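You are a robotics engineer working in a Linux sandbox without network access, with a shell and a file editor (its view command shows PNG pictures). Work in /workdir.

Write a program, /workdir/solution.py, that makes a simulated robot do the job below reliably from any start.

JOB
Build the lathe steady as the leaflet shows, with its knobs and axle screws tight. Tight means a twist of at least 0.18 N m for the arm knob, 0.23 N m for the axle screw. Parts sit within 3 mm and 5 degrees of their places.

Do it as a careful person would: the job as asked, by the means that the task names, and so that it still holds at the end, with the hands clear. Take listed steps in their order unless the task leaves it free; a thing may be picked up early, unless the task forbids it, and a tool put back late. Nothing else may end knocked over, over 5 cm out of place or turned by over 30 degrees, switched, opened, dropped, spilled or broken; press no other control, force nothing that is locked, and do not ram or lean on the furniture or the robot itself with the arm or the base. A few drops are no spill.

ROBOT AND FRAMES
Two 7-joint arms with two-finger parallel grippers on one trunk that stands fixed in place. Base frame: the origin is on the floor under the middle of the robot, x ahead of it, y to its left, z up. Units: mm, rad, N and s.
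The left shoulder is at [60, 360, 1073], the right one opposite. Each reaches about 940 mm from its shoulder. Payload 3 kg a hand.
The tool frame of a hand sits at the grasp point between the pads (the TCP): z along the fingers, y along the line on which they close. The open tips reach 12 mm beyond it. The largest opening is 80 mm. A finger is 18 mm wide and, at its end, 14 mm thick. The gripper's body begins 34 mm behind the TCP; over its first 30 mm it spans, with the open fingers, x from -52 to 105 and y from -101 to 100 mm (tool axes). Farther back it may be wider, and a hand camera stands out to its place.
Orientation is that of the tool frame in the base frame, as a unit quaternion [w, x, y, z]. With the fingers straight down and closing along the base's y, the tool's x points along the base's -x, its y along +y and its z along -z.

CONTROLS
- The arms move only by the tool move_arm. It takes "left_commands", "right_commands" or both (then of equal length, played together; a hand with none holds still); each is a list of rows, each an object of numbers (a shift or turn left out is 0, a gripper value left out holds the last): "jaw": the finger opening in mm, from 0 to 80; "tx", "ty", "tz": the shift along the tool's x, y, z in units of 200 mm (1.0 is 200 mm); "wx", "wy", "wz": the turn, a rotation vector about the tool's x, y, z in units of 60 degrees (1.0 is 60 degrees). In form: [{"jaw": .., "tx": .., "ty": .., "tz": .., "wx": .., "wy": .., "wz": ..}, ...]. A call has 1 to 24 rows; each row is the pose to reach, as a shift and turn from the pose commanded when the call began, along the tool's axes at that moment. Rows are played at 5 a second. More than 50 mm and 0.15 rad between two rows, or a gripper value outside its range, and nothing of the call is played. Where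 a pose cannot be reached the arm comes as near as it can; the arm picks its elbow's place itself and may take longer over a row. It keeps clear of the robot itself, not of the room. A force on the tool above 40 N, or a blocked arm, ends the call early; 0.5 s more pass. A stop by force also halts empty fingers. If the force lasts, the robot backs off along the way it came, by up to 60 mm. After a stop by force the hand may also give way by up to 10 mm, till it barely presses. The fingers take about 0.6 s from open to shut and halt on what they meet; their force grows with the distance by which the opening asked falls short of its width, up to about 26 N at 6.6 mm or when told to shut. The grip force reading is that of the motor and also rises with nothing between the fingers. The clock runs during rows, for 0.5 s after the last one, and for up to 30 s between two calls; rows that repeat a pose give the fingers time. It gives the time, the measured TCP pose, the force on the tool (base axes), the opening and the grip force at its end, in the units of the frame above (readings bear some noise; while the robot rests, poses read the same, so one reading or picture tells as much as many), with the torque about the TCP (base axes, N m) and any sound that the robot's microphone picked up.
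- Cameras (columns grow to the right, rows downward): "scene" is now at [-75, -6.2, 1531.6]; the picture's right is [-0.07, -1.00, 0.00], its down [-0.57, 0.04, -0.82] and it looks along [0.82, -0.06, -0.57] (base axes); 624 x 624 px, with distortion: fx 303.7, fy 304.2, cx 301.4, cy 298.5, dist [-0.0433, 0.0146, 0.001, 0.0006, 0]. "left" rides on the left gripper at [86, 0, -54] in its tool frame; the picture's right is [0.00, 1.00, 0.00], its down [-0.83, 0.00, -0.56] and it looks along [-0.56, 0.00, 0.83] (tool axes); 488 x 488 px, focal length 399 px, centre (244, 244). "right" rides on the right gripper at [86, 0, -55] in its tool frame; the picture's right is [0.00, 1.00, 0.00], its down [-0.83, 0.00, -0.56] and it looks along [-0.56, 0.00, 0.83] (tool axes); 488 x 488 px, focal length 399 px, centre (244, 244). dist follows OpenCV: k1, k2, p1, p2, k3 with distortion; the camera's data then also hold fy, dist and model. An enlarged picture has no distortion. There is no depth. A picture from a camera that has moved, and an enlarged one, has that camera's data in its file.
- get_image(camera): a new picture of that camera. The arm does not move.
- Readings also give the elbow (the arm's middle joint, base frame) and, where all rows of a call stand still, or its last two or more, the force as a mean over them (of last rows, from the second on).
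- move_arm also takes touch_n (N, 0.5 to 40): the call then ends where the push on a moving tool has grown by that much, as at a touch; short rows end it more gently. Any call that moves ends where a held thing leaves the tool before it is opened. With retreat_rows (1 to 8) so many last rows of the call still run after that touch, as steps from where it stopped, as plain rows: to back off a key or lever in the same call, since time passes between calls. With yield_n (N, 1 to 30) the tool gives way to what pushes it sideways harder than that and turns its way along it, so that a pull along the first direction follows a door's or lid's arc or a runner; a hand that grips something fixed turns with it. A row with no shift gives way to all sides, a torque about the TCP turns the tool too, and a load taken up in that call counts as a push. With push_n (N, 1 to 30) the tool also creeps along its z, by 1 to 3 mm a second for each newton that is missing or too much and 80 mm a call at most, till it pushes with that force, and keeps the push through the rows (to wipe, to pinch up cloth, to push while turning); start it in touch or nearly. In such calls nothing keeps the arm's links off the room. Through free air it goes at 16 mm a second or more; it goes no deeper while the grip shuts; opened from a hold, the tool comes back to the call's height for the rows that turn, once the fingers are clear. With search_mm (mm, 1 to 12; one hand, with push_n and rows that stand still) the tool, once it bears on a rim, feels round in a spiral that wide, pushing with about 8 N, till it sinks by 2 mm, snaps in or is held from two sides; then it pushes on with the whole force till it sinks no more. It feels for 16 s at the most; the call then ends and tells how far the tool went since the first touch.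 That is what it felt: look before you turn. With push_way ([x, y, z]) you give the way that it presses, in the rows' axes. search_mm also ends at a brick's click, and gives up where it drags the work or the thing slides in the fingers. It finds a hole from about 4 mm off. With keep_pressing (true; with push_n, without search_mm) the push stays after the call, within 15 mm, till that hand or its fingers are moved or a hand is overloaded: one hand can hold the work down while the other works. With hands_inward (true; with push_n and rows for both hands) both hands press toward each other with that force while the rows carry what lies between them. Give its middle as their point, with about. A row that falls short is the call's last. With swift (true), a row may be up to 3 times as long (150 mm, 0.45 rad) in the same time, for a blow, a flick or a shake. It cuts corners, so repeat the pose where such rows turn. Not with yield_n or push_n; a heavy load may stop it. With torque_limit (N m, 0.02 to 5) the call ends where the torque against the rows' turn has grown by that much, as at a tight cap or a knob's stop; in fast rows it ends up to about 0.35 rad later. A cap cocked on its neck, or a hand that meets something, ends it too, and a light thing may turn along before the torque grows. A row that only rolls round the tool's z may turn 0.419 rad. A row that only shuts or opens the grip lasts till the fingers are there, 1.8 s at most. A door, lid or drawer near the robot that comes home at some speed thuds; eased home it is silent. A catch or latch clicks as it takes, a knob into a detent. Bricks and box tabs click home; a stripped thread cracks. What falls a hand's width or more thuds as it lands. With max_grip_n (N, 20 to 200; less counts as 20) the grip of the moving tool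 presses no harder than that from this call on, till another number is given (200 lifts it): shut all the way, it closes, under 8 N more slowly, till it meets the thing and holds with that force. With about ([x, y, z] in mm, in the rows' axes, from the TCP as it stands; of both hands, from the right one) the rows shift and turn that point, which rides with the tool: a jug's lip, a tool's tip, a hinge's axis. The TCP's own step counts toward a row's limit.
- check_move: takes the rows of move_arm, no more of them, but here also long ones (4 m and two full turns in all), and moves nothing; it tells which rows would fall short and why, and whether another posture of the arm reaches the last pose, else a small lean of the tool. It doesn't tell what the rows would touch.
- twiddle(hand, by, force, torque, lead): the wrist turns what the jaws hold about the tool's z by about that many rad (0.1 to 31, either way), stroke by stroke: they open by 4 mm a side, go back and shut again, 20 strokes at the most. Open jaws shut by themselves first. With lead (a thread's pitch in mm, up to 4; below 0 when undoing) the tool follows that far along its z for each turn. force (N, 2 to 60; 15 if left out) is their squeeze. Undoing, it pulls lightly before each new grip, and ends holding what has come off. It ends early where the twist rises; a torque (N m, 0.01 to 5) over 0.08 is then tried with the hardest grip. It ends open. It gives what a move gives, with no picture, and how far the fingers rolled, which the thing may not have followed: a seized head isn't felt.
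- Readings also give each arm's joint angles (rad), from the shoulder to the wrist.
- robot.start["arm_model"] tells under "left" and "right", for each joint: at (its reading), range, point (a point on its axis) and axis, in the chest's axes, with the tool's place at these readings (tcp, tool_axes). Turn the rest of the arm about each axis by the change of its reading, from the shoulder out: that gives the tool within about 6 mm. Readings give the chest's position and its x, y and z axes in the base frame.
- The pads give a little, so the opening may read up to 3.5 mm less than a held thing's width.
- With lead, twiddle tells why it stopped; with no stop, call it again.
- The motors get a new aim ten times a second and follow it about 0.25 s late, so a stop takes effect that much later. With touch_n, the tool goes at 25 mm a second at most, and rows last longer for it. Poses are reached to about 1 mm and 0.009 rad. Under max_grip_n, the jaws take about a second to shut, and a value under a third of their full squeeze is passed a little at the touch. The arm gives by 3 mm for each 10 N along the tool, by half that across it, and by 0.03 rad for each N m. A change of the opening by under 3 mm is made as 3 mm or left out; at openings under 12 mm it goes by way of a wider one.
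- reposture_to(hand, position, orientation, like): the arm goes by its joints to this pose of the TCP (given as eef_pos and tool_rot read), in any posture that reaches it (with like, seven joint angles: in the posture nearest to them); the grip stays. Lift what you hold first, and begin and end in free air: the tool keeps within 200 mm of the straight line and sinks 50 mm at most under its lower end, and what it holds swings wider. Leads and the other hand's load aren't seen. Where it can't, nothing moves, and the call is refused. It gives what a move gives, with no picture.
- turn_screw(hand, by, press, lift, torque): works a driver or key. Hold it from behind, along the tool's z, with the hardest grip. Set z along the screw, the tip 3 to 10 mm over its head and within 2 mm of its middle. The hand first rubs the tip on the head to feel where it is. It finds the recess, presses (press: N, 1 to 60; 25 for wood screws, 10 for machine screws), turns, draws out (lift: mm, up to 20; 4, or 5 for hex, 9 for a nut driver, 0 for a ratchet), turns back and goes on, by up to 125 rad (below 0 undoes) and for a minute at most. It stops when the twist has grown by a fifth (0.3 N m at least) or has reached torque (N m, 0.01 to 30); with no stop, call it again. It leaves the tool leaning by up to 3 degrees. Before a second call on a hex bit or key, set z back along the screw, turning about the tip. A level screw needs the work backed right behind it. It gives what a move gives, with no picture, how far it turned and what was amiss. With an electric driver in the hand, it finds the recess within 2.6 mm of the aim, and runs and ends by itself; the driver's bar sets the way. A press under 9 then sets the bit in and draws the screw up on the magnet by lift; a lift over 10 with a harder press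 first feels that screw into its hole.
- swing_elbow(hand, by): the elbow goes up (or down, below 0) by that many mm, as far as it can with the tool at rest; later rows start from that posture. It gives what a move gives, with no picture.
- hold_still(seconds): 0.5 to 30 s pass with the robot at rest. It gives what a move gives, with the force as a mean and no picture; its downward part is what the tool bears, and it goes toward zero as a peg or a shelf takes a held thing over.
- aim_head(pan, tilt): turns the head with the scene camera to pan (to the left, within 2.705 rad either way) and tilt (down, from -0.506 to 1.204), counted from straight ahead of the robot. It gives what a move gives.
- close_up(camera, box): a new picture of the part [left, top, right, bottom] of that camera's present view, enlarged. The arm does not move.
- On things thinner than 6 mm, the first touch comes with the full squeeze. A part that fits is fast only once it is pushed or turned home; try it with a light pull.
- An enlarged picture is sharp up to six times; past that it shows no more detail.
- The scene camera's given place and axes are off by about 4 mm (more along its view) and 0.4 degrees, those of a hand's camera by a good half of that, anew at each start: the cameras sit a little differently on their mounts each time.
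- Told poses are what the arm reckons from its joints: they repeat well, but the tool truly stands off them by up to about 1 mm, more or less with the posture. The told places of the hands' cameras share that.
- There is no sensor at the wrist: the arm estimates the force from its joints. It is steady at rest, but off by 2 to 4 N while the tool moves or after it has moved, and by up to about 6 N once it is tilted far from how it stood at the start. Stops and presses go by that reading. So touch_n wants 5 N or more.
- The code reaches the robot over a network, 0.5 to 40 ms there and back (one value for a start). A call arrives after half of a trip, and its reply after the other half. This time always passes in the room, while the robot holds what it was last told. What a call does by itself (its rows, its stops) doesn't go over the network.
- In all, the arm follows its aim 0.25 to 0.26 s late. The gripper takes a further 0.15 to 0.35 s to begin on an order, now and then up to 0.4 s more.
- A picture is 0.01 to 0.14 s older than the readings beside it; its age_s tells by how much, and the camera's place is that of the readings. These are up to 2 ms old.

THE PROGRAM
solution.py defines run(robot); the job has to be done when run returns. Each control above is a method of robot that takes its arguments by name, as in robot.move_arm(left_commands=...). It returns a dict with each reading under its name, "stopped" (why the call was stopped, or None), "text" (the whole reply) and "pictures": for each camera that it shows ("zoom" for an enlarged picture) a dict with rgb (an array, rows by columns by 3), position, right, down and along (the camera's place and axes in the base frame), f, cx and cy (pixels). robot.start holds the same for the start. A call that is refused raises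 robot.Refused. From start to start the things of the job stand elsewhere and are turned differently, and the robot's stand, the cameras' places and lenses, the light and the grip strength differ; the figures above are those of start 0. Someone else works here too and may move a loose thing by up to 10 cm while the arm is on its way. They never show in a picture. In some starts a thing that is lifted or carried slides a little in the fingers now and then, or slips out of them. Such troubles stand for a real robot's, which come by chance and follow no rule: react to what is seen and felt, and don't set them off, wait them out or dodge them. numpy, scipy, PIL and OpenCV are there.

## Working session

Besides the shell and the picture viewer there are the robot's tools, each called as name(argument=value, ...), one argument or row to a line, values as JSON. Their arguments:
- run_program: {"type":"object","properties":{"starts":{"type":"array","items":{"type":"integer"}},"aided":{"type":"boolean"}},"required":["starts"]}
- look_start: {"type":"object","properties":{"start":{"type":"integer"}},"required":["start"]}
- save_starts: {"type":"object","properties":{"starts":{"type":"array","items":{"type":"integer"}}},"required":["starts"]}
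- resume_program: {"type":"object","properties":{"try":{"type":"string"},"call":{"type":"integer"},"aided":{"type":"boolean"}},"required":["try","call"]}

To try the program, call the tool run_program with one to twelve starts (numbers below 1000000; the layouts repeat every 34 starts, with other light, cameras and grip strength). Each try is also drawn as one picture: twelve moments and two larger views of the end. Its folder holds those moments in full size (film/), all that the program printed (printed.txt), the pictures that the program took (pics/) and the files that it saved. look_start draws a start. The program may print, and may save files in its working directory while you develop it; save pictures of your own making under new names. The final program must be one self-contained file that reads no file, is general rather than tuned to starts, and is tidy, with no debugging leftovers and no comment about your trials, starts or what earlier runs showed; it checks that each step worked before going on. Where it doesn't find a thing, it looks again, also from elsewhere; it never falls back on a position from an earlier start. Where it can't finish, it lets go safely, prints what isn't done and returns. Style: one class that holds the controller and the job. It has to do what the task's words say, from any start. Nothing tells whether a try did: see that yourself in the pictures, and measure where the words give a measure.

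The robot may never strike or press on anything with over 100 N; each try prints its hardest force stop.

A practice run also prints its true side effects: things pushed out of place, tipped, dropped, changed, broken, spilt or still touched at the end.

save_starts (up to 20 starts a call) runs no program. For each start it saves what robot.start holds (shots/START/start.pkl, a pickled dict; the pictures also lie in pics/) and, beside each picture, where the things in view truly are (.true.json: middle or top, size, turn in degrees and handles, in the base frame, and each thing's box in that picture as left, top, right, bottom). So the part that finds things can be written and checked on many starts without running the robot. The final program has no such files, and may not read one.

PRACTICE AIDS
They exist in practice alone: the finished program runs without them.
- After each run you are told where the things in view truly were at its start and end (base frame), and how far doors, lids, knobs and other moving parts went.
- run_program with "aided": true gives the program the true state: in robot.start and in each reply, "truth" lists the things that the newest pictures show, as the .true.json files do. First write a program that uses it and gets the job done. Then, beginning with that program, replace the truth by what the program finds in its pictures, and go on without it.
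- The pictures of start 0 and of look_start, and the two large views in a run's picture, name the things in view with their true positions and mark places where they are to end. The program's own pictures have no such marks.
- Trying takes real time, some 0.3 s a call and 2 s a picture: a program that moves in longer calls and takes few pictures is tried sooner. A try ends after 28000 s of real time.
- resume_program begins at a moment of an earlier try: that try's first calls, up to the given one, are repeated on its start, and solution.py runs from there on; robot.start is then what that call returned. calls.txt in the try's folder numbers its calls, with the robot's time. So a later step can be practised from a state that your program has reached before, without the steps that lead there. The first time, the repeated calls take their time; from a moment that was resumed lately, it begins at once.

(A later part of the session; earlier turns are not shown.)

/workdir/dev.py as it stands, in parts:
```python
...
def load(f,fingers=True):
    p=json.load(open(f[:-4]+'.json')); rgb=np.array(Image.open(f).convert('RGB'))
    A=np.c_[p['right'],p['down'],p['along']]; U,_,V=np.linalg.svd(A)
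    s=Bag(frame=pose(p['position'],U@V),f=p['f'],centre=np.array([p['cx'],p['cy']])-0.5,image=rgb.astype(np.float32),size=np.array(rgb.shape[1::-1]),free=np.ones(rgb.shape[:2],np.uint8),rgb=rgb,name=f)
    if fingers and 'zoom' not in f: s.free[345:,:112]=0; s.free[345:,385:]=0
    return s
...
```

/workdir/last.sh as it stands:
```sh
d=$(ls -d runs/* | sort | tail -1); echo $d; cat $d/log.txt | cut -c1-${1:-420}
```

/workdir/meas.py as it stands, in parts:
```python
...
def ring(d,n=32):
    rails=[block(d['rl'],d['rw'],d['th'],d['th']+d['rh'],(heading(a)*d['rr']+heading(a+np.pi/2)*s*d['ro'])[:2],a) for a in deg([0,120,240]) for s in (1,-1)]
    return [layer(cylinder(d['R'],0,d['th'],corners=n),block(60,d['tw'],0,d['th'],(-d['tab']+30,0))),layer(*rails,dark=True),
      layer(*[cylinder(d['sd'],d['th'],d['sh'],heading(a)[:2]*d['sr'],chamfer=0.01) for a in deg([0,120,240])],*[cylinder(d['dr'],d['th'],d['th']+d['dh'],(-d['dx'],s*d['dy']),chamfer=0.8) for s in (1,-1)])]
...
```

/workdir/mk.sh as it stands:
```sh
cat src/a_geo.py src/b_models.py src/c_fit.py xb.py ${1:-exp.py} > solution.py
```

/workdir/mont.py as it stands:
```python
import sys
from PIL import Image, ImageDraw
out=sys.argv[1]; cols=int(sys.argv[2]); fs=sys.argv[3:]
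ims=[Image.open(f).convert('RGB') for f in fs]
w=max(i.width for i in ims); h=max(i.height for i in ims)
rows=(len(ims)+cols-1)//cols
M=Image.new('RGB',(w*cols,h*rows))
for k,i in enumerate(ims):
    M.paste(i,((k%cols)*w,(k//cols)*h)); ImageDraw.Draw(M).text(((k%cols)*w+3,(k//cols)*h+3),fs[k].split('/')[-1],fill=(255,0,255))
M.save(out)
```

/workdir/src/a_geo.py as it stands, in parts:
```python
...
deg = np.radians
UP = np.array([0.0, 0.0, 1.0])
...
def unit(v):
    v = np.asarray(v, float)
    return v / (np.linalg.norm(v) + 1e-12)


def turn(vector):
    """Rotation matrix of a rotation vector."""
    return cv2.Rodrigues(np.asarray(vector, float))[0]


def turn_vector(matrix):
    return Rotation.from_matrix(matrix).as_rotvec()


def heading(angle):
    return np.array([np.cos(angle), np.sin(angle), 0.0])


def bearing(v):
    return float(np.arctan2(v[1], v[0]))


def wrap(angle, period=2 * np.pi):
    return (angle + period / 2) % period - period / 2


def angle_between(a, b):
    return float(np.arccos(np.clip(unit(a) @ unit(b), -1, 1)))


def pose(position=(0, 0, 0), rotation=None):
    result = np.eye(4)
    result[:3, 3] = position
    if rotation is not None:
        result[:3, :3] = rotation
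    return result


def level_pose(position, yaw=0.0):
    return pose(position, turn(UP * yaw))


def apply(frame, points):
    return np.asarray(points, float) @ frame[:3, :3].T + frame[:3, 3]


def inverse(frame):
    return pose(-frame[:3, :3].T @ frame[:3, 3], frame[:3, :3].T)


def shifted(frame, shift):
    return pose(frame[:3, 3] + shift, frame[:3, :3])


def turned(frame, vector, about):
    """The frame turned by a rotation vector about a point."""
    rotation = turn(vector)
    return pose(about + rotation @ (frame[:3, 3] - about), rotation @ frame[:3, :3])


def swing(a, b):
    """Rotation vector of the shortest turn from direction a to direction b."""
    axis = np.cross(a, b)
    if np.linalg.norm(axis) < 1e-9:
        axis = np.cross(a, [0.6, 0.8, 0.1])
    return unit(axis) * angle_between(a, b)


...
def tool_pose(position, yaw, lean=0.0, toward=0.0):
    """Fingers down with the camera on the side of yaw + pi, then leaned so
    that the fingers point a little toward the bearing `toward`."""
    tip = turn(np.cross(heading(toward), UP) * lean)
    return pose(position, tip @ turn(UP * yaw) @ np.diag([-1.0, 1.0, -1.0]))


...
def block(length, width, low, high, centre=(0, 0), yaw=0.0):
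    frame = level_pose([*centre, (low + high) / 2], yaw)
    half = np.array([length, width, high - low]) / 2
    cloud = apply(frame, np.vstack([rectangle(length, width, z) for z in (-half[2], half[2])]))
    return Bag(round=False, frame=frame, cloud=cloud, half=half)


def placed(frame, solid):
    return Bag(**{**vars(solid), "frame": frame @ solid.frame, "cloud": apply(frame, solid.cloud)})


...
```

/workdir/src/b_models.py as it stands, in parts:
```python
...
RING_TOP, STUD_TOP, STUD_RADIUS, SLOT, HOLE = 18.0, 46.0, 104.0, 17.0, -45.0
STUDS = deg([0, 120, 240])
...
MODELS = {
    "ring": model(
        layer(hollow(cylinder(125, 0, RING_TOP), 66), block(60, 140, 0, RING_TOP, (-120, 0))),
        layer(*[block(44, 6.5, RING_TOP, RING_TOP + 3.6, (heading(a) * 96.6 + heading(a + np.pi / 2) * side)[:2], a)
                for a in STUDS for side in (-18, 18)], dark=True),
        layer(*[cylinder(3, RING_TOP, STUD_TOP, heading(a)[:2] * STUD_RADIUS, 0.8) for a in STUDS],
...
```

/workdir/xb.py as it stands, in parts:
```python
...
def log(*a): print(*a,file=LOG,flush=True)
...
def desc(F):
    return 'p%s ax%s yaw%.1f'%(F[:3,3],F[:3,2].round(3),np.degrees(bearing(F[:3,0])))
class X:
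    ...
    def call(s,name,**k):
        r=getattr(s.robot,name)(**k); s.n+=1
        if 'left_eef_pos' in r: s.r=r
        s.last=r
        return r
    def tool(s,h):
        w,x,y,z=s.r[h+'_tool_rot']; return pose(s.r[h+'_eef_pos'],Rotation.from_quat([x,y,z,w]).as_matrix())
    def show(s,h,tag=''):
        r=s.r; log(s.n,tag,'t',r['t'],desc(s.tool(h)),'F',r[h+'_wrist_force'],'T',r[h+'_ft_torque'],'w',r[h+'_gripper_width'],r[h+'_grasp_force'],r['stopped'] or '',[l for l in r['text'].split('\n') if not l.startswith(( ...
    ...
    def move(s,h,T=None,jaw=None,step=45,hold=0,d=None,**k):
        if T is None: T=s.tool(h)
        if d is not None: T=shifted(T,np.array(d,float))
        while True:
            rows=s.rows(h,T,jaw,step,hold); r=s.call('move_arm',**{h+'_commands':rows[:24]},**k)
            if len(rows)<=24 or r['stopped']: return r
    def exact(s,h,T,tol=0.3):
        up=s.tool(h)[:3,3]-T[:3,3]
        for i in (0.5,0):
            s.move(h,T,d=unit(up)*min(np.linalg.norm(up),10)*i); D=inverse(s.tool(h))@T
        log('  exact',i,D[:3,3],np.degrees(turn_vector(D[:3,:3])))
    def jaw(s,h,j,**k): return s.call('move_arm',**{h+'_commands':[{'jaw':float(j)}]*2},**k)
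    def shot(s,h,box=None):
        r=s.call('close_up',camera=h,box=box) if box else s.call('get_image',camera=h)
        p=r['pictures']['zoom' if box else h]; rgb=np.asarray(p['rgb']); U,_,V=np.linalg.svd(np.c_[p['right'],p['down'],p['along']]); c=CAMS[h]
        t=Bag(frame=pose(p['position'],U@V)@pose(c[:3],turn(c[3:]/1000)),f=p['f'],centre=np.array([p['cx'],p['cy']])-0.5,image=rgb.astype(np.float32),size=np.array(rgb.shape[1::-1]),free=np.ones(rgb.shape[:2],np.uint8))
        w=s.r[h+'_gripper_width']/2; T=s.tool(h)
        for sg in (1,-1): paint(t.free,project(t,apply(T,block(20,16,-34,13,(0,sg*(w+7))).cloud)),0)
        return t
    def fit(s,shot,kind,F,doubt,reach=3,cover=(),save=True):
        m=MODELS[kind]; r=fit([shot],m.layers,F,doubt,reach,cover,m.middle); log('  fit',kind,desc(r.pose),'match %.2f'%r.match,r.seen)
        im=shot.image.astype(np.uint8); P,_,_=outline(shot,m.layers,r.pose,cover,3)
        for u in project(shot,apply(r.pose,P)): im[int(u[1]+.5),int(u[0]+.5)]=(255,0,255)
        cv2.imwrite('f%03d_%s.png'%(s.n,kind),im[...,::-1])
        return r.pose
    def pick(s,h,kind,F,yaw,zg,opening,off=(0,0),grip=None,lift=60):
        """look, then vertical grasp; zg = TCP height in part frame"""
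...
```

View /workdir/pics/m.png

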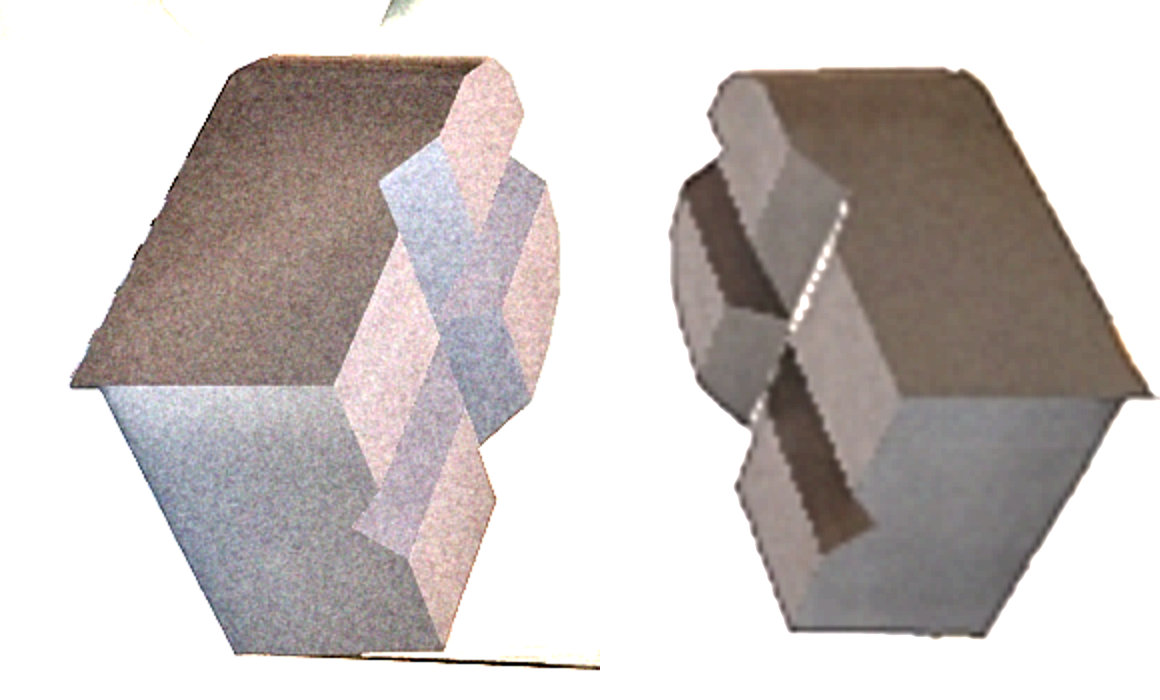

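```bash
cd /workdir && python3 - <<'E'
from meas import *
import pickle
cams=pickle.load(open('cams0.pkl','rb'))
s=load('runs/009_start0/pics/018_zoom.png')
A=np.c_[[0,1,0],[-.8274,0,-.5616],[-.5616,0,.8274]]
for c in (cams['left'],):
  F=pose([86,0,-54],A)@pose(c[:3],turn(c[3:]/1000))
  def ray(u): return F[:3,:3]@np.r_[(np.array(u)/2+[30,60]-0.5-s.centre)/s.f,1]
  for n,u,ax,v in [('top+',(335,385),1,-40),('cg up',(398,232),1,-40),('cg lo',(440,137),1,-40),('cg bottom',(380,182),0,9),('tip a',(468,75),1,-40),('tip b',(490,57),1,-40),('tip c',(515,80),1,-40),('tip d',(523,115),1,-40),('lg+',(380,490),1,-40),('lg-',(408,555),1,-40),('top-',(445,650),1,-40),('land',(440,338),1,-40),('land2',(483,235),1,-40),('land3',(500,315),1,-40),('pad back',(70,385),0,9),('tipfar',(545,183),1,-40),('tipfar2',(558,260),1,-40),('far lo',(530,403),1,-40)]:
    r=ray(u); print(n,F[:3,3]+r*(v-F[ax,3])/r[ax])
E
```

```text
top+ [ 11.65 -40.    -3.82]
cg up [ 11.69 -40.     2.53]
cg lo [ 11.49 -40.     7.06]
cg bottom [  9.   -42.9    6.95]
tip a [ 11.31 -40.    10.28]
tip b [ 10.14 -40.    12.22]
tip c [  7.26 -40.    13.51]
tip d [  5.35 -40.    13.26]
lg+ [  5.32 -40.    -3.81]
lg- [  1.11 -40.    -3.79]
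top- [ -5.09 -40.    -3.97]
land [  5.16 -40.     2.63]
land2 [  4.84 -40.     7.61]
land3 [  0.67 -40.     6.88]
pad back [  9.   -50.97  -1.94]
tipfar [  0.94 -40.    13.28]
tipfar2 [ -3.09 -40.    12.36]
far lo [ -5.23 -40.     6.8 ]
```

```bash
cd /workdir
cat > exp.py <<'E'
def run(robot):
    s=X(robot); h='left'
    s.move(h,d=[0,0,70]); s.move(h,shifted(s.tool(h),[-60,300,60]))
    h='right'; s.ring=level_pose([752,-63,748],deg(-92))
    G=s.pick(h,'axle',level_pose([750,-444,748]),deg(90),27,26)
    armseat=level_pose(heading(STUDS[2])*87+UP*18,STUDS[2])
    s.move(h,shifted(s.tool(h),UP*(890-s.tool(h)[2,3])))
    s.move(h,tool_pose(apply(s.ring@armseat,[HOLE,0,90]),deg(50)))
    arm=s.fit(s.shot(h),'arm',s.ring@armseat,[3,3,.5,0,0,.04],5,[placed(s.tool(h)@G,b) for b in MODELS['axle'].solids])
    G[1,3]=0
    T=arm@level_pose([HOLE,0,6])@inverse(G); T=turned(T,UP*wrap(deg(50)-bearing(-T[:3,0])),apply(arm,[HOLE,0,0]))
    s.move(h,T,d=[0,0,18]); s.exact(h,shifted(T,UP*8)); s.shot(h)
    s.move(h,T,d=[0,0,-3],step=3,touch_n=8); s.show(h,'down'); log('  short by',s.tool(h)[:3,3]-T[:3,3])
    if s.tool(h)[2,3]-T[2,3]>2:
        r=s.move(h,hold=3,push_n=10,search_mm=4); s.show(h,'search');log('  short by',s.tool(h)[:3,3]-T[:3,3])
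    s.jaw(h,30); s.move(h,d=[0,0,60]); axle=s.fit(s.shot(h),'axle',arm@level_pose([HOLE,0,6]),[2,2,2,0,0,0],3)
    G=s.pick(h,'wheel',level_pose([606,-292,748]),deg(30),17,52); G[1,3]=0
    T=axle@level_pose([0,0,11])@inverse(G); T=turned(T,UP*wrap(deg(50)-bearing(-T[:3,0])),axle[:3,3])
    s.move(h,shifted(s.tool(h),UP*(890-s.tool(h)[2,3]))); s.move(h,T,d=[0,0,80])
    s.move(h,T,d=[0,0,31]); s.exact(h,shifted(T,UP*21)); s.shot(h)
    s.move(h,T,d=[0,0,-3],step=3,touch_n=8); s.show(h,'down'); log('  short by',s.tool(h)[:3,3]-T[:3,3])
    if s.tool(h)[2,3]-T[2,3]>5:
        r=s.move(h,hold=3,push_n=10,search_mm=4); s.show(h,'search');log('  short by',s.tool(h)[:3,3]-T[:3,3])
    s.jaw(h,52); s.move(h,d=[0,0,60]); s.shot(h)
    log('axle',desc(axle))
    # screw
    a=unit([.33,.93,.17]); F=pose(np.array([789,-481,745.5])-a*21,turn(swing(UP,a)))
    s.move(h,tool_pose([760,-470,900],deg(20)),jaw=20); s.move(h,tool_pose([789,-481,820],deg(20)))
    F=s.fit(s.shot(h),'screw',F,[3,3,.7,.1,.1,.1],4)
    a=F[:3,2]; az=bearing(-a); tau=deg(30)
    T=tool_pose([0,0,0],az,tau,az); log('camera side',T[:3,0],'head',a)
    T=tool_pose([0,0,0],az,tau,az)
    T[:3,3]=apply(F,[0,0,22])-T[:3,:3]@[3,0,8.5]
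    log('grasp',desc(T),'lowest corner',apply(T,[4.5,0,7.5])[2]-4.5)
    rows=s.rows(h,T); log(s.call('check_move',right_commands=[rows[-1]])['text'][:300])
    s.move(h,T,d=[0,0,60]); s.shot(h); s.move(h,T,d=[0,0,15]); s.move(h,T,step=4,touch_n=6); s.show(h,'at screw'); s.shot(h)
    s.jaw(h,0); s.show(h,'grip'); G=inverse(s.tool(h))@F; G[1,3]=0; log(desc(G)); s.move(h,d=[0,0,40]); s.show(h,'lifted')
    G2=inverse(s.tool(h))@s.fit(s.shot(h),'screw',s.tool(h)@G,[1,1,1,.1,.1,.1],2); log(desc(G2)); s.shot(h,[164,330,322,488])
E
sh mk.sh; python3 - <<'E'
exec(open('/workdir/src/a_geo.py').read())
print(tool_pose([0,0,0],0,deg(30),0)[:3,:3].round(2))
E
```

```text
[[-0.87  0.    0.5 ]
 [ 0.    1.    0.  ]
 [-0.5   0.   -0.87]]
```

```bash
cd /workdir && sed -i 's/apply(F,\[0,0,22\])-T\[:3,:3\]@\[3,0,8.5\]/apply(F,[0,0,20.5])-T[:3,:3]@[3,0,7.8]/' exp.py && sh mk.sh
```

```text
(no output)
```

resume_program(
  try="013_start0",
  call=76,
)

```text
start 0: the program ran to its end; ended at 182 s after 56 calls; force stops 0; side effects: steady screw0 is still touched; picture: runs/015_start0/film.png
truly, at the start (base frame, mm): steady ring middle [755.0, -50.0, 772.0], turned -90.0 degrees; steady foot middle [804.0, 264.0, 764.0], turned 89.0 degrees; slotted arm middle [629.0, 373.0, 752.0], turned 88.0 degrees; clamp washer middle [592.0, 214.0, 750.0], turned 93.0 degrees; brass axle middle [751.0, -444.0, 764.0], turned -178.0 degrees; steady wheel middle [608.0, -292.0, 758.0], turned 27.0 degrees; slotted arm middle [695.0, 275.0, 755.0], turned -90.0 degrees; clamp washer middle [900.0, 260.0, 753.0], turned -52.0 degrees; brass axle middle [831.0, -323.0, 764.0], turned 82.0 degrees; steady wheel middle [719.0, -496.0, 749.0], turned 165.0 degrees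; slotted arm middle [755.0, 275.0, 755.0], turned -90.0 degrees; clamp washer middle [811.0, 132.0, 753.0], turned -50.0 degrees; brass axle middle [826.0, -280.0, 764.0], turned -69.0 degrees; steady wheel middle [736.0, -310.0, 758.0], turned -134.0 degrees; arm knob middle [882.0, 332.0, 760.0], turned -11.0 degrees; axle screw middle [790.0, -481.0, 746.0], turned 155.0 degrees
truly, at the end (base frame, mm): steady ring middle [753.0, -49.0, 772.0], turned -92.0 degrees; steady foot middle [804.0, 264.0, 764.0], turned 89.0 degrees; slotted arm middle [629.0, 373.0, 752.0], turned 88.0 degrees; clamp washer middle [592.0, 214.0, 750.0], turned 93.0 degrees; steady wheel middle [720.0, -39.0, 791.0], turned 47.0 degrees; slotted arm middle [679.0, -16.0, 774.0], turned 149.0 degrees; clamp washer middle [900.0, 260.0, 753.0], turned -52.0 degrees; brass axle middle [831.0, -323.0, 764.0], turned 82.0 degrees; steady wheel middle [719.0, -496.0, 749.0], turned 165.0 degrees; slotted arm middle [755.0, 275.0, 755.0], turned -90.0 degrees; clamp washer middle [665.0, -6.0, 786.0], turned -71.0 degrees; brass axle middle [826.0, -280.0, 764.0], turned -69.0 degrees; steady wheel middle [736.0, -310.0, 758.0], turned -134.0 degrees; arm knob middle [882.0, 332.0, 760.0], turned -11.0 degrees; axle screw middle [790.0, -481.0, 787.0], turned 155.0 degrees; arm knob middle [664.0, -6.0, 802.0], turned -70.0 degrees
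```

```bash
cd /workdir; sh last.sh 330
```

```text
runs/015_start0
  fit axle p[ 749.23 -444.98  747.83] ax[-0. -0.  1.] yaw0.0 match 0.93 78
  exact 0 [0.28 0.07 0.57] [ 0.41 -0.08 -0.16]
10 grip t 141.9 p[ 749.4 -444.8  775.4] ax[-0.01 -0.   -1.  ] yaw-90.2 F [-0.6, -0.5, -0.1] T [-0.01, -0.13, 0.16] w 11.3 25.9  
  predicted p[ 0.14  0.   27.57] ax[ 0.    0.01 -1.  ] yaw-90.2
  fit axle p[ 747.63 -444.07  807.85] ax[-0.   -0.01  1.  ] yaw-0.1 match 0.83 59
  in hand   p[-0.46  1.17 27.26] ax[ 0.01  0.01 -1.  ] yaw-90.1
  fit arm p[679.2  -16.55 766.05] ax[ 0. -0.  1.] yaw148.2 match 0.62 285
  exact 0 [-0.06  0.33  0.59] [ 0.05 -0.33  0.42]
20 down t 149.9 p[717.7 -40.1 797.9] ax[-0.02 -0.01 -1.  ] yaw-130.1 F [-0.4, 0.4, 1.5] T [-0.05, -0.03, 0.34] w 11.3 25.9  
  short by [ 0.12  0.45 -1.41]
  fit axle p[717.11 -41.15 770.66] ax[ 0. -0.  1.] yaw148.2 match 0.75 79
  fit wheel p[ 605.85 -292.55  748.83] ax[-0. -0.  1.] yaw0.0 match 0.96 144
  exact 0 [-0.19  0.42 -0.14] [ 0.03 -0.11  0.02]
31 grip t 159.3 p[ 605.9 -293.2  765.6] ax[-0. -0. -1.] yaw-150.0 F [-1.1, 1.0, -1.5] T [-0.15, -0.22, 0.08] w 37.3 25.9  
  predicted p[-0.32  0.   16.76] ax[ 0.  0. -1.] yaw-150.0
  fit wheel p[ 605.36 -291.74  808.91] ax[-0.01 -0.01  1.  ] yaw-0.1 match 0.85 143
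  in hand   p[-0.38  0.67 17.59] ax[ 0.02 -0.   -1.  ] yaw-149.9
  exact 0 [ 0.31 -0.21  0.16] [-0.1  -0.24  0.05]
40 down t 167.9 p[717.7 -40.9 798.8] ax[-0.01 -0.02 -1.  ] yaw-129.9 F [-0.9, 2.5, 2.2] T [-0.07, 0.01, 0.07] w 37.3 25.9  
  short by [ 0.63  0.28 -0.45]
axle p[717.11 -41.15 770.66] ax[ 0. -0.  1.] yaw148.2
  fit screw p[ 783.58 -501.91  741.86] ax[0.27 0.95 0.14] yaw-12.6 match 0.78 93
camera side [ 0.23  0.83 -0.5 ] head [0.27 0.95 0.14]
grasp p[ 789.42 -481.12  753.  ] ax[-0.14 -0.48 -0.87] yaw74.3 lowest corner 739.7506020179022
every row is in reach
51 at screw t 180.0 p[ 789.3 -480.5  755. ] ax[-0.14 -0.48 -0.87] yaw74.2 F [-1.5, 1.5, 0.9] T [-0.04, -0.27, 0.13] w 20.2 0.2 stopped in row 4 (right hand): the force on the tool changed by as much as was asked; the commanded pose now lies on the row's line, as far along as the tool got 
53 grip t 181.3 p[ 789.6 -481.3  755. ] ax[-0.14 -0.48 -0.87] yaw74.2 F [-0.9, 1.2, 0.9] T [0.0, -0.15, 0.14] w 3.5 26.0  
p[-12.08   0.    22.09] ax[ 0.79 -0.   -0.61] yaw76.4
54 lifted t 182.1 p[ 789.8 -481.2  795.2] ax[-0.14 -0.48 -0.86] yaw74.4 F [-1.0, 0.0, -1.8] T [-0.05, -0.25, 0.25] w 3.5 26.1  
  fit screw p[ 785.2  -501.65  781.65] ax[0.19 0.96 0.18] yaw-7.6 match 0.96 17
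p[-11.31   1.06  22.23] ax[ 0.76 -0.08 -0.65] yaw73.8
```

```bash
cd /workdir && python3 mont.py pics/m.png 3 $(ls runs/015_start0/pics/*.png | tail -3)
```

```text
(no output)
```

View /workdir/pics/m.png

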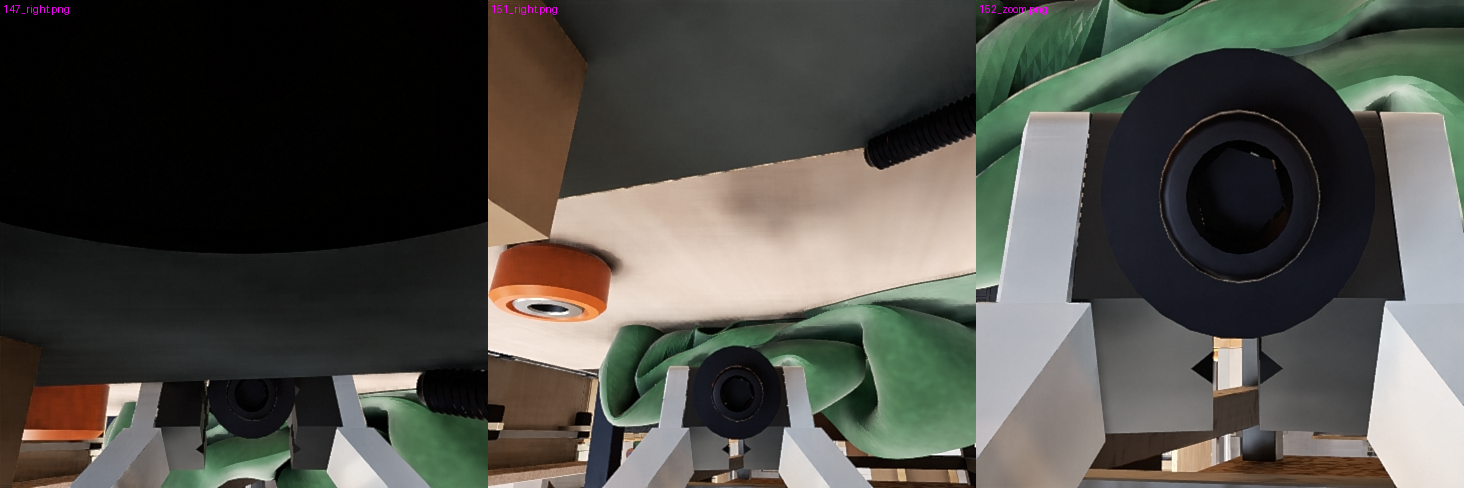

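```bash
cd /workdir && cat >> xb.py <<'E'
    def path(s,h,Ts,jaw=None,**k):
        while Ts:
            A=inverse(s.tool(h)); rows=[]
            for T in Ts[:24]:
                D=A@T; rows.append(dict(zip(('tx','ty','tz','wx','wy','wz'),map(float,np.r_[D[:3,3]/200,turn_vector(D[:3,:3])/(np.pi/3)]))))
            s.call('move_arm',**{h+'_commands':rows},**k); Ts=Ts[24:]
E
cat > exp.py <<'E'
def run(robot):
    s=X(robot); h='right'
    G=pose([-12.08,0,22.09],turn(swing(UP,[0.79,0,-0.61])))
    axle=level_pose([717.1,-41.15,770.7]); top=apply(axle,[0,0,30])
    s.move(h,d=[0,0,60]); s.move(h,tool_pose([700,-400,930],deg(-100)))
    s.path(h,[tool_pose([700,-400+300*i/42,930],deg(-100+310*i/42)) for i in range(1,43)]); s.show(h,'turned')
    th=angle_between(G[:3,2],-UP)
    T=tool_pose([0,0,0],deg(210),th,deg(30)); T[:3,3]=top-T[:3,:3]@G[:3,3]; log(desc(T@G))
    s.move(h,T,d=[0,0,60]); sh=s.shot(h); s.show(h,'over')
    ax=s.fit(sh,'wheel',axle@level_pose([0,0,11]),[2,2,.5,0,0,0],3,[placed(s.tool(h)@G,b) for b in MODELS['screw'].solids])
    T[:2,3]+=ax[:2,3]-axle[:2,3]
    s.move(h,T,d=[0,0,14]); s.exact(h,shifted(T,UP*3)); s.shot(h)
    s.move(h,T,d=[0,0,-8],step=2,touch_n=6); s.show(h,'down'); log('  at',s.tool(h)[:3,3]-T[:3,3]); s.shot(h,[164,330,322,488])
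    s.jaw(h,22); s.move(h,hold=2); s.shot(h); s.move(h,d=[0,0,60]); s.shot(h)
    s.move(h,tool_pose([700,-100,930],deg(205)))
    s.path(h,[tool_pose([700+50*i/30,-100-240*i/30,930+20*i/30],deg(205-205*i/30)) for i in range(1,31)])
    key=s.fit(s.shot(h),'key',level_pose([860.4,-341.9,765],np.pi/2),[3,3,1,.03,.03,.1],4)
    for x in (850,860,865,870,875):
        log(x,s.call('check_move',right_commands=[s.rows(h,tool_pose([x,-342,855],0))[-1]])['text'][:200])
    yaw=wrap(bearing(key[:3,0]),np.pi); yaw=yaw+np.pi*(yaw<0)
    T=tool_pose(apply(key,[0,0,92]),yaw)
    s.move(h,shifted(T,[-40,0,70]),jaw=45); s.move(h,T,d=[0,0,30]);  s.show(h,'over key'); s.exact(h,T); s.jaw(h,0,max_grip_n=200); s.show(h,'grip')
    G=inverse(s.tool(h))@key
    s.move(h,d=[0,0,60],step=10); s.show(h,'lifted'); s.shot(h); s.move(h,d=[-60,60,10]); s.shot(h); log(desc(G))
E
sh mk.sh
```

```text
(no output)
```

resume_program(
  try="015_start0",
  call=132,
)

```text
start 0: the program ran to its end; ended at 223 s after 35 calls; force stops 0; side effects: steady key is still touched; picture: runs/016_start0/film.png
truly, at the start (base frame, mm): steady ring middle [755.0, -50.0, 772.0], turned -90.0 degrees; steady foot middle [804.0, 264.0, 764.0], turned 89.0 degrees; slotted arm middle [629.0, 373.0, 752.0], turned 88.0 degrees; clamp washer middle [592.0, 214.0, 750.0], turned 93.0 degrees; brass axle middle [751.0, -444.0, 764.0], turned -178.0 degrees; steady wheel middle [608.0, -292.0, 758.0], turned 27.0 degrees; slotted arm middle [695.0, 275.0, 755.0], turned -90.0 degrees; clamp washer middle [900.0, 260.0, 753.0], turned -52.0 degrees; brass axle middle [831.0, -323.0, 764.0], turned 82.0 degrees; steady wheel middle [719.0, -496.0, 749.0], turned 165.0 degrees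; slotted arm middle [755.0, 275.0, 755.0], turned -90.0 degrees; clamp washer middle [811.0, 132.0, 753.0], turned -50.0 degrees; brass axle middle [826.0, -280.0, 764.0], turned -69.0 degrees; steady wheel middle [736.0, -310.0, 758.0], turned -134.0 degrees; arm knob middle [882.0, 332.0, 760.0], turned -11.0 degrees; axle screw middle [790.0, -481.0, 746.0], turned 155.0 degrees
truly, at the end (base frame, mm): steady ring middle [753.0, -49.0, 772.0], turned -92.0 degrees; steady foot middle [804.0, 264.0, 764.0], turned 89.0 degrees; slotted arm middle [629.0, 373.0, 752.0], turned 88.0 degrees; clamp washer middle [592.0, 214.0, 750.0], turned 93.0 degrees; steady wheel middle [720.0, -39.0, 791.0], turned 47.0 degrees; slotted arm middle [680.0, -16.0, 774.0], turned 149.0 degrees; clamp washer middle [900.0, 260.0, 753.0], turned -52.0 degrees; brass axle middle [831.0, -323.0, 764.0], turned 82.0 degrees; steady wheel middle [719.0, -496.0, 749.0], turned 165.0 degrees; slotted arm middle [755.0, 275.0, 755.0], turned -90.0 degrees; clamp washer middle [665.0, -6.0, 786.0], turned -71.0 degrees; brass axle middle [826.0, -280.0, 764.0], turned -69.0 degrees; steady wheel middle [736.0, -310.0, 758.0], turned -134.0 degrees; arm knob middle [882.0, 332.0, 760.0], turned -11.0 degrees; axle screw middle [785.0, -67.0, 755.0], turned 60.0 degrees; arm knob middle [664.0, -6.0, 802.0], turned -70.0 degrees
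```

```bash
cd /workdir; sh last.sh 330; tail -2 runs/015_start0/calls.txt
```

```text
runs/016_start0
4 turned t 193.9 p[ 699.8 -100.1  929.8] ax[ 0. -0. -1.] yaw29.9 F [-0.8, -0.3, -0.3] T [0.11, -0.11, 0.17] w 3.8 25.5  
p[717.1  -41.15 800.7 ] ax[-0. -0.  1.] yaw-150.0
6 over t 195.8 p[707.5 -45.3 884.5] ax[ 0.69  0.4  -0.61] yaw29.9 F [-1.6, 1.2, 2.2] T [-0.18, 0.0, -0.1] w 3.8 26.2  
  fit wheel p[715.67 -40.56 781.7 ] ax[-0.  0.  1.] yaw0.0 match 0.99 16
  exact 0 [-0.72 -0.54  0.11] [ 0.24  0.04 -0.2 ]
11 down t 199.8 p[706.9 -45.3 824.3] ax[ 0.69  0.39 -0.61] yaw30.0 F [-1.3, 0.9, 1.5] T [0.01, -0.06, -0.21] w 3.8 26.1 stopped in row 5 (right hand): the force on the tool changed by as much as was asked; the commanded pose now lies on the row's line, as far along as the tool got 
  at [-0.03  0.31  0.54]
  fit key p[ 861.23 -341.17  765.13] ax[-0.01 -0.02  1.  ] yaw89.9 match 0.81 108
850 every row is in reach
860 every row is in reach
865 every row is in reach
870 every row is in reach
875 right hand would fall short: row 1 (row 1: the arm is stretched; short by 10.0 mm and 0.0 rad; no clear posture reaches the last pose from here; it does with the tool turned by [0.367, -0.367, 0.0] ra
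28 over key t 216.2 p[ 860.7 -343.   887.9] ax[-0. -0. -1.] yaw-90.3 F [-1.1, 0.1, -1.5] T [0.08, -0.19, 0.13] w 44.8 0.0  
  exact 0 [-0.06  0.2  -0.32] [-0.08 -0.08  0.27]
31 grip t 219.1 p[ 861.4 -342.7  857.2] ax[ 0.01  0.   -1.  ] yaw-89.9 F [1.8, 0.9, 0.3] T [-0.27, -0.25, -0.07] w 20.0 25.7  
32 lifted t 221.2 p[ 860.8 -342.6  917.3] ax[ 0.  0. -1.] yaw-89.8 F [0.7, -0.5, 0.1] T [0.1, -0.04, 0.2] w 19.7 26.0  
p[-1.53  0.95 92.06] ax[ 0.02 -0.   -1.  ] yaw-179.8
131 182.1 s get_image
132 182.2 s close_up
```

```bash
cd /workdir && ls runs/016_start0/pics/*.png | xargs -n1 basename | tr '\n' ' '; python3 mont.py pics/m.png 3 runs/016_start0/f006_wheel.png $(ls runs/016_start0/pics/*.png | tail -7 | sed -n '1,3p;6,7p')
```

```text
153_zoom.png 160_right.png 164_right.png 166_zoom.png 169_right.png 171_right.png 176_right.png 189_right.png 191_right.png 
```

View /workdir/pics/m.png

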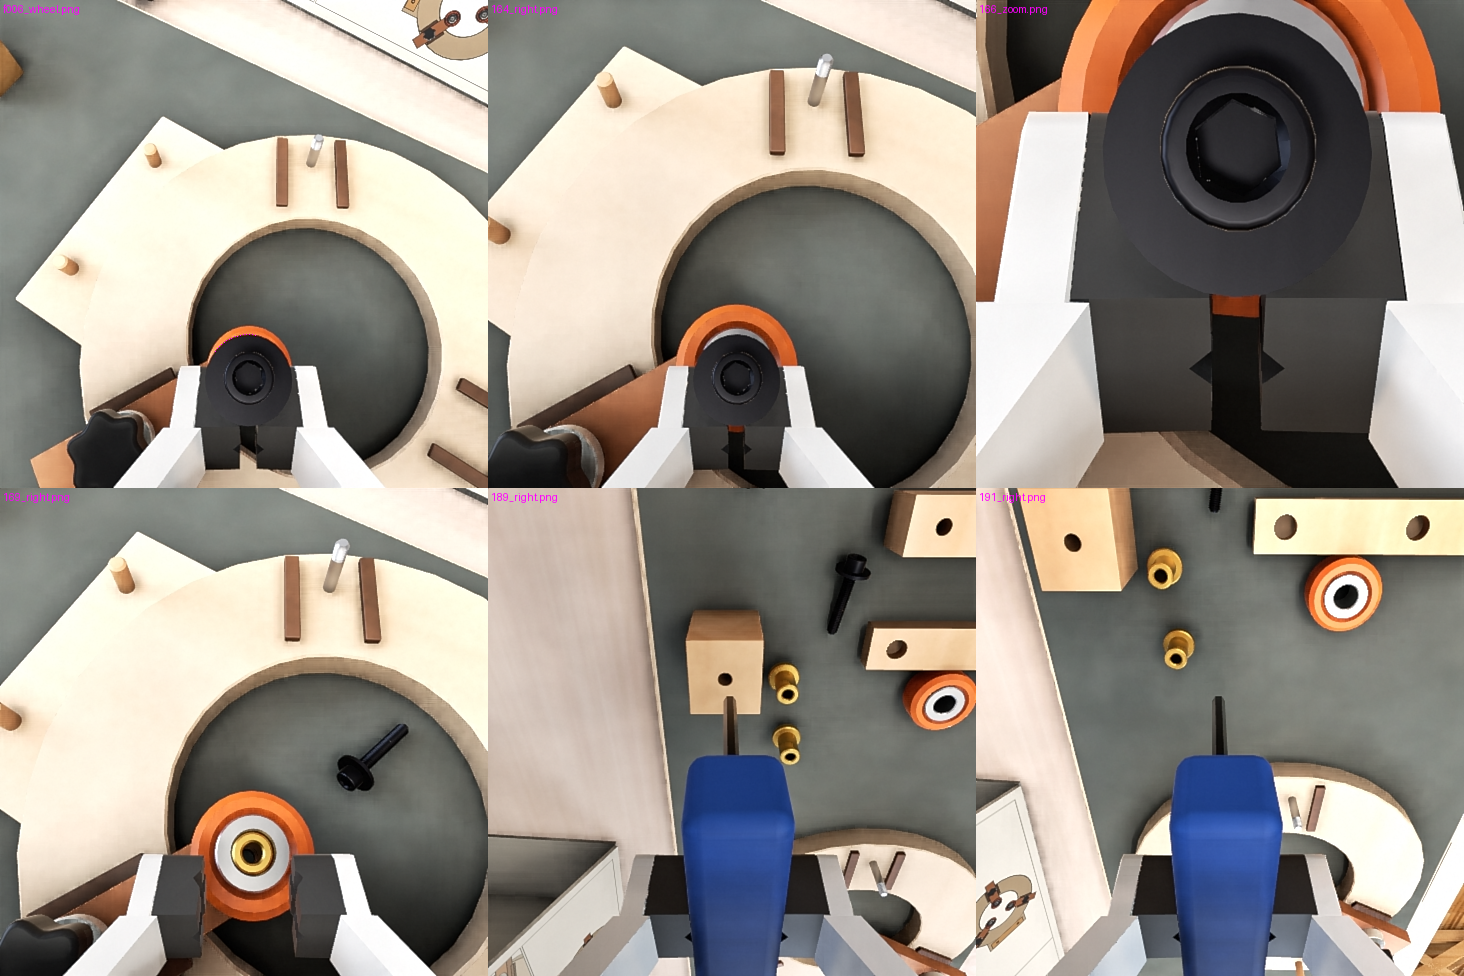

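```bash
cd /workdir
cat >> xb.py <<'E'
    def glide(s,h,p,yaw0,yaw1,lean0=(0,0),lean1=(0,0),**k):
        p0=s.tool(h)[:3,3]; p=np.array(p,float); l0=heading(deg(lean0[1]))*deg(lean0[0]); l1=heading(deg(lean1[1]))*deg(lean1[0])
        n=int(np.ceil(max(np.linalg.norm(p-p0)/45,(abs(deg(yaw1-yaw0))+np.linalg.norm(l1-l0))/0.135)))
        s.path(h,[tool_pose(p0+(p-p0)*t,deg(yaw0+(yaw1-yaw0)*t),np.linalg.norm(l0+(l1-l0)*t),bearing(l0+(l1-l0)*t)) for t in np.arange(1,n+1)/n],**k)
    def zoom(s,h,P,half):
        c=apply(inverse(s.tool(h)),P)-[86,0,-54]; u=244+399*np.array([c[1],-.8274*c[0]-.5616*c[2]])/(-.5616*c[0]+.8274*c[2]); u=np.clip(u,half,488-half)
        return s.shot(h,[int(u[0]-half),int(u[1]-half),int(u[0]+half),int(u[1]+half)])
E
cat > exp.py <<'E'
def run(robot):
    s=X(robot); h='right'
    P=np.array([660,-100,860.])
    L=tool_pose([0,0,0],deg(-60),deg(35),deg(-60)); L[:3,3]=P-L[:3,:3]@(np.array([86,0,-54])+250*np.array([-.5616,0,.8274])); log(L[:3,3])
    s.move('left',L)
    def side(G,tag):
        sh=s.zoom('left',s.tool(h)[:3,3],60); F=s.fit(sh,'screw',s.tool(h)@G,[1.5,1.5,1.5,.1,.1,.1],3,[placed(s.tool(h),block(18,28,-30,12))]); log(tag,desc(inverse(s.tool(h))@F),s.r['right_gripper_width'])
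    F=pose([783.58,-501.91,741.86],turn(swing(UP,[0.27,0.95,0.14])))
    s.move(h,tool_pose([760,-470,900],deg(20)),jaw=20); s.move(h,tool_pose([789,-481,820],deg(20)))
    F=s.fit(s.shot(h),'screw',F,[3,3,.7,.1,.1,.1],4)
    a=F[:3,2]; az=bearing(a)
    T=tool_pose([0,0,0],az,deg(10),az); T[:3,3]=apply(F,[0,0,24])-T[:3,:3]@[0,0,5]
    s.move(h,T,d=[0,0,15]); s.move(h,T,step=4,touch_n=6); s.show(h,'at screw')
    s.jaw(h,0); s.show(h,'grip'); G=inverse(s.tool(h))@F; G[1,3]=0; log(desc(G)); s.move(h,d=[0,0,100])
    s.glide(h,P,np.degrees(az),30,(10,np.degrees(az))); side(G,'A1'); s.call('hold_still',seconds=5); side(G,'A2')
    # lay down, head toward the robot
    s.glide(h,[720,-235,860],30,180,(0,0),(10,180)); s.move(h,d=[0,0,-90]); s.move(h,d=[0,0,-15],step=4,touch_n=6); s.show(h,'laid'); F=s.tool(h)@G
    s.jaw(h,20); s.move(h,d=[0,0,70]); s.glide(h,[720,-235,830],180,0,(10,180))
    F=s.fit(s.shot(h),'screw',F,[3,3,.7,.1,.1,.1],4); az=bearing(-F[:3,2])
    T=tool_pose([0,0,0],az,deg(28),az); T[:3,3]=apply(F,[0,0,20.5])-T[:3,:3]@[3,0,6]
    s.move(h,T,d=[0,0,15]); s.move(h,T,step=4,touch_n=6); s.show(h,'at screw'); log(T[:3,3]); s.shot(h)
    s.jaw(h,0); s.show(h,'grip'); G=inverse(s.tool(h))@F; G[1,3]=0; log(desc(G)); s.move(h,d=[0,0,100])
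    s.glide(h,P,np.degrees(az),30,(28,np.degrees(az)),(28,30)); side(G,'B1')
    s.glide(h,P,30,210,(28,30),(52,30)); side(G,'B2'); s.call('hold_still',seconds=10); side(G,'B3')
E
sh mk.sh
```

```text
(no output)
```

resume_program(
  try="015_start0",
  call=0,
)

```text
refused: call: 1 to 132 in that try
```

```bash
cd /workdir; sh last.sh 330; d=$(ls -d runs/* | sort | tail -1); python3 mont.py pics/m.png 3 $(ls $d/f0*.png | sed -n '2,3p;5,7p') $(ls $d/pics/*right.png | tail -1)
```

```text
runs/016_start0
4 turned t 193.9 p[ 699.8 -100.1  929.8] ax[ 0. -0. -1.] yaw29.9 F [-0.8, -0.3, -0.3] T [0.11, -0.11, 0.17] w 3.8 25.5  
p[717.1  -41.15 800.7 ] ax[-0. -0.  1.] yaw-150.0
6 over t 195.8 p[707.5 -45.3 884.5] ax[ 0.69  0.4  -0.61] yaw29.9 F [-1.6, 1.2, 2.2] T [-0.18, 0.0, -0.1] w 3.8 26.2  
  fit wheel p[715.67 -40.56 781.7 ] ax[-0.  0.  1.] yaw0.0 match 0.99 16
  exact 0 [-0.72 -0.54  0.11] [ 0.24  0.04 -0.2 ]
11 down t 199.8 p[706.9 -45.3 824.3] ax[ 0.69  0.39 -0.61] yaw30.0 F [-1.3, 0.9, 1.5] T [0.01, -0.06, -0.21] w 3.8 26.1 stopped in row 5 (right hand): the force on the tool changed by as much as was asked; the commanded pose now lies on the row's line, as far along as the tool got 
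  at [-0.03  0.31  0.54]
  fit key p[ 861.23 -341.17  765.13] ax[-0.01 -0.02  1.  ] yaw89.9 match 0.81 108
850 every row is in reach
860 every row is in reach
865 every row is in reach
870 every row is in reach
875 right hand would fall short: row 1 (row 1: the arm is stretched; short by 10.0 mm and 0.0 rad; no clear posture reaches the last pose from here; it does with the tool turned by [0.367, -0.367, 0.0] ra
28 over key t 216.2 p[ 860.7 -343.   887.9] ax[-0. -0. -1.] yaw-90.3 F [-1.1, 0.1, -1.5] T [0.08, -0.19, 0.13] w 44.8 0.0  
  exact 0 [-0.06  0.2  -0.32] [-0.08 -0.08  0.27]
31 grip t 219.1 p[ 861.4 -342.7  857.2] ax[ 0.01  0.   -1.  ] yaw-89.9 F [1.8, 0.9, 0.3] T [-0.27, -0.25, -0.07] w 20.0 25.7  
32 lifted t 221.2 p[ 860.8 -342.6  917.3] ax[ 0.  0. -1.] yaw-89.8 F [0.7, -0.5, 0.1] T [0.1, -0.04, 0.2] w 19.7 26.0  
p[-1.53  0.95 92.06] ax[ 0.02 -0.   -1.  ] yaw-179.8
```

run_program(
  starts=[0],
  aided=true,
)

```text
start 0: the program ran to its end; ended at 58 s after 32 calls; force stops 2, the hardest at 40 N; side effects: steady screw0 is still touched; picture: runs/017_start0/film.png
truly, at the start (base frame, mm): steady ring middle [755.0, -50.0, 772.0], turned -90.0 degrees; steady foot middle [804.0, 264.0, 764.0], turned 89.0 degrees; slotted arm middle [629.0, 373.0, 752.0], turned 88.0 degrees; clamp washer middle [592.0, 214.0, 750.0], turned 93.0 degrees; brass axle middle [751.0, -444.0, 764.0], turned -178.0 degrees; steady wheel middle [608.0, -292.0, 758.0], turned 27.0 degrees; slotted arm middle [695.0, 275.0, 755.0], turned -90.0 degrees; clamp washer middle [900.0, 260.0, 753.0], turned -52.0 degrees; brass axle middle [831.0, -323.0, 764.0], turned 82.0 degrees; steady wheel middle [719.0, -496.0, 749.0], turned 165.0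 degrees; slotted arm middle [755.0, 275.0, 755.0], turned -90.0 degrees; clamp washer middle [811.0, 132.0, 753.0], turned -50.0 degrees; brass axle middle [826.0, -280.0, 764.0], turned -69.0 degrees; steady wheel middle [736.0, -310.0, 758.0], turned -134.0 degrees; arm knob middle [882.0, 332.0, 760.0], turned -11.0 degrees; axle screw middle [790.0, -481.0, 746.0], turned 155.0 degrees
truly, at the end (base frame, mm): steady ring middle [755.0, -50.0, 772.0], turned -90.0 degrees; steady foot middle [804.0, 264.0, 764.0], turned 89.0 degrees; slotted arm middle [629.0, 373.0, 752.0], turned 88.0 degrees; clamp washer middle [592.0, 214.0, 750.0], turned 93.0 degrees; slotted arm middle [695.0, 275.0, 755.0], turned -90.0 degrees; clamp washer middle [900.0, 260.0, 753.0], turned -52.0 degrees; brass axle middle [831.0, -323.0, 764.0], turned 82.0 degrees; steady wheel middle [719.0, -496.0, 749.0], turned 165.0 degrees; slotted arm middle [755.0, 275.0, 755.0], turned -90.0 degrees; clamp washer middle [811.0, 132.0, 753.0], turned -50.0 degrees; brass axle middle [826.0, -280.0, 764.0], turned -69.0 degrees; arm knob middle [882.0, 332.0, 760.0], turned -11.0 degrees; axle screw middle [669.0, -97.0, 859.0], turned 70.0 degrees; arm knob middle [851.0, 269.0, 760.0], turned -2.0 degrees; axle screw middle [841.0, -434.0, 755.0], turned -86.0 degrees; arm knob middle [927.0, 177.0, 754.0], turned 105.0 degrees
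```

```bash
cd /workdir; sh last.sh 230; d=$(ls -d runs/* | sort | tail -1); python3 mont.py pics/m.png 3 $(ls $d/f0*.png | sed -n '2,3p;5,7p') $(ls $d/pics/*right.png | tail -1)
```

```text
runs/017_start0
[593.88  14.52 954.  ]
  fit screw p[ 783.96 -501.78  741.43] ax[0.27 0.95 0.14] yaw-13.8 match 0.81 93
6 at screw t 9.0 p[ 790.6 -480.2  753.5] ax[ 0.04  0.17 -0.98] yaw-105.5 F [-0.6, -0.3, -0.9] T [-0.07, -0.27, 0.22] w 19.4 0.1 stopped in row 4 (right hand): the force on the tool changed by as much as was asked; the commanded po
7 grip t 10.3 p[ 790.4 -479.1  753.5] ax[ 0.04  0.17 -0.98] yaw-105.5 F [-0.8, -0.4, -1.3] T [-0.09, -0.07, 0.12] w 3.5 26.2  
p[25.3   0.    7.81] ax[-1.   -0.    0.03] yaw-89.5
  fit screw p[ 639.81 -111.66  850.83] ax[ 0.85  0.53 -0.06] yaw-58.9 match 0.50 97
A1 p[24.53 -0.28  7.52] ax[-1.    0.03  0.06] yaw-91.0 3.5
  fit screw p[ 638.14 -110.15  851.73] ax[ 0.88  0.48 -0.01] yaw-61.4 match 0.58 90
A2 p[24.91  2.09  6.86] ax[-1.   -0.02  0.01] yaw-88.8 3.5
15 laid t 26.3 p[ 720.6 -233.9  762.6] ax[-0.17 -0.   -0.98] yaw-0.3 F [0.3, 0.0, -2.0] T [-0.16, -0.02, 0.14] w 3.5 26.3 stopped in row 4 (right hand): the force on the tool passed its limit at 40 N (the readings are from after t
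  fit screw p[ 742.24 -234.19  749.71] ax[-0.98  0.01  0.2 ] yaw91.8 match 0.77 74
22 at screw t 37.4 p[ 721.7 -233.4  763.8] ax[ 0.47 -0.01 -0.88] yaw179.6 F [-1.5, 0.1, -0.6] T [-0.04, -0.19, 0.22] w 19.4 0.0 stopped in row 4 (right hand): the force on the tool passed its limit at 40 N (the readings are from a
[ 722.   -233.98  760.55]
24 grip t 38.7 p[ 721.6 -233.3  763.9] ax[ 0.47 -0.01 -0.88] yaw179.6 F [-0.8, 0.5, -1.2] T [-0.17, -0.24, 0.2] w 3.5 26.0  
p[-11.56   0.    22.23] ax[ 0.77  0.   -0.64] yaw82.8
  fit screw p[681.45 -90.29 845.96] ax[-0.87 -0.46  0.19] yaw120.2 match 0.62 76
B1 p[-12.87  -1.92  23.99] ax[ 0.78  0.03 -0.63] yaw84.1 3.5
  fit screw p[666.77 -94.43 837.02] ax[ 0.06 -0.09  0.99] yaw-55.7 match 0.78 79
B2 p[-14.25   1.16  22.6 ] ax[ 0.77 -0.08 -0.64] yaw78.1 3.5
  fit screw p[666.85 -94.41 837.12] ax[ 0.06 -0.08  0.99] yaw-56.5 match 0.78 77
B3 p[-14.21   1.2   22.49] ax[ 0.77 -0.09 -0.64] yaw78.5 3.5
```

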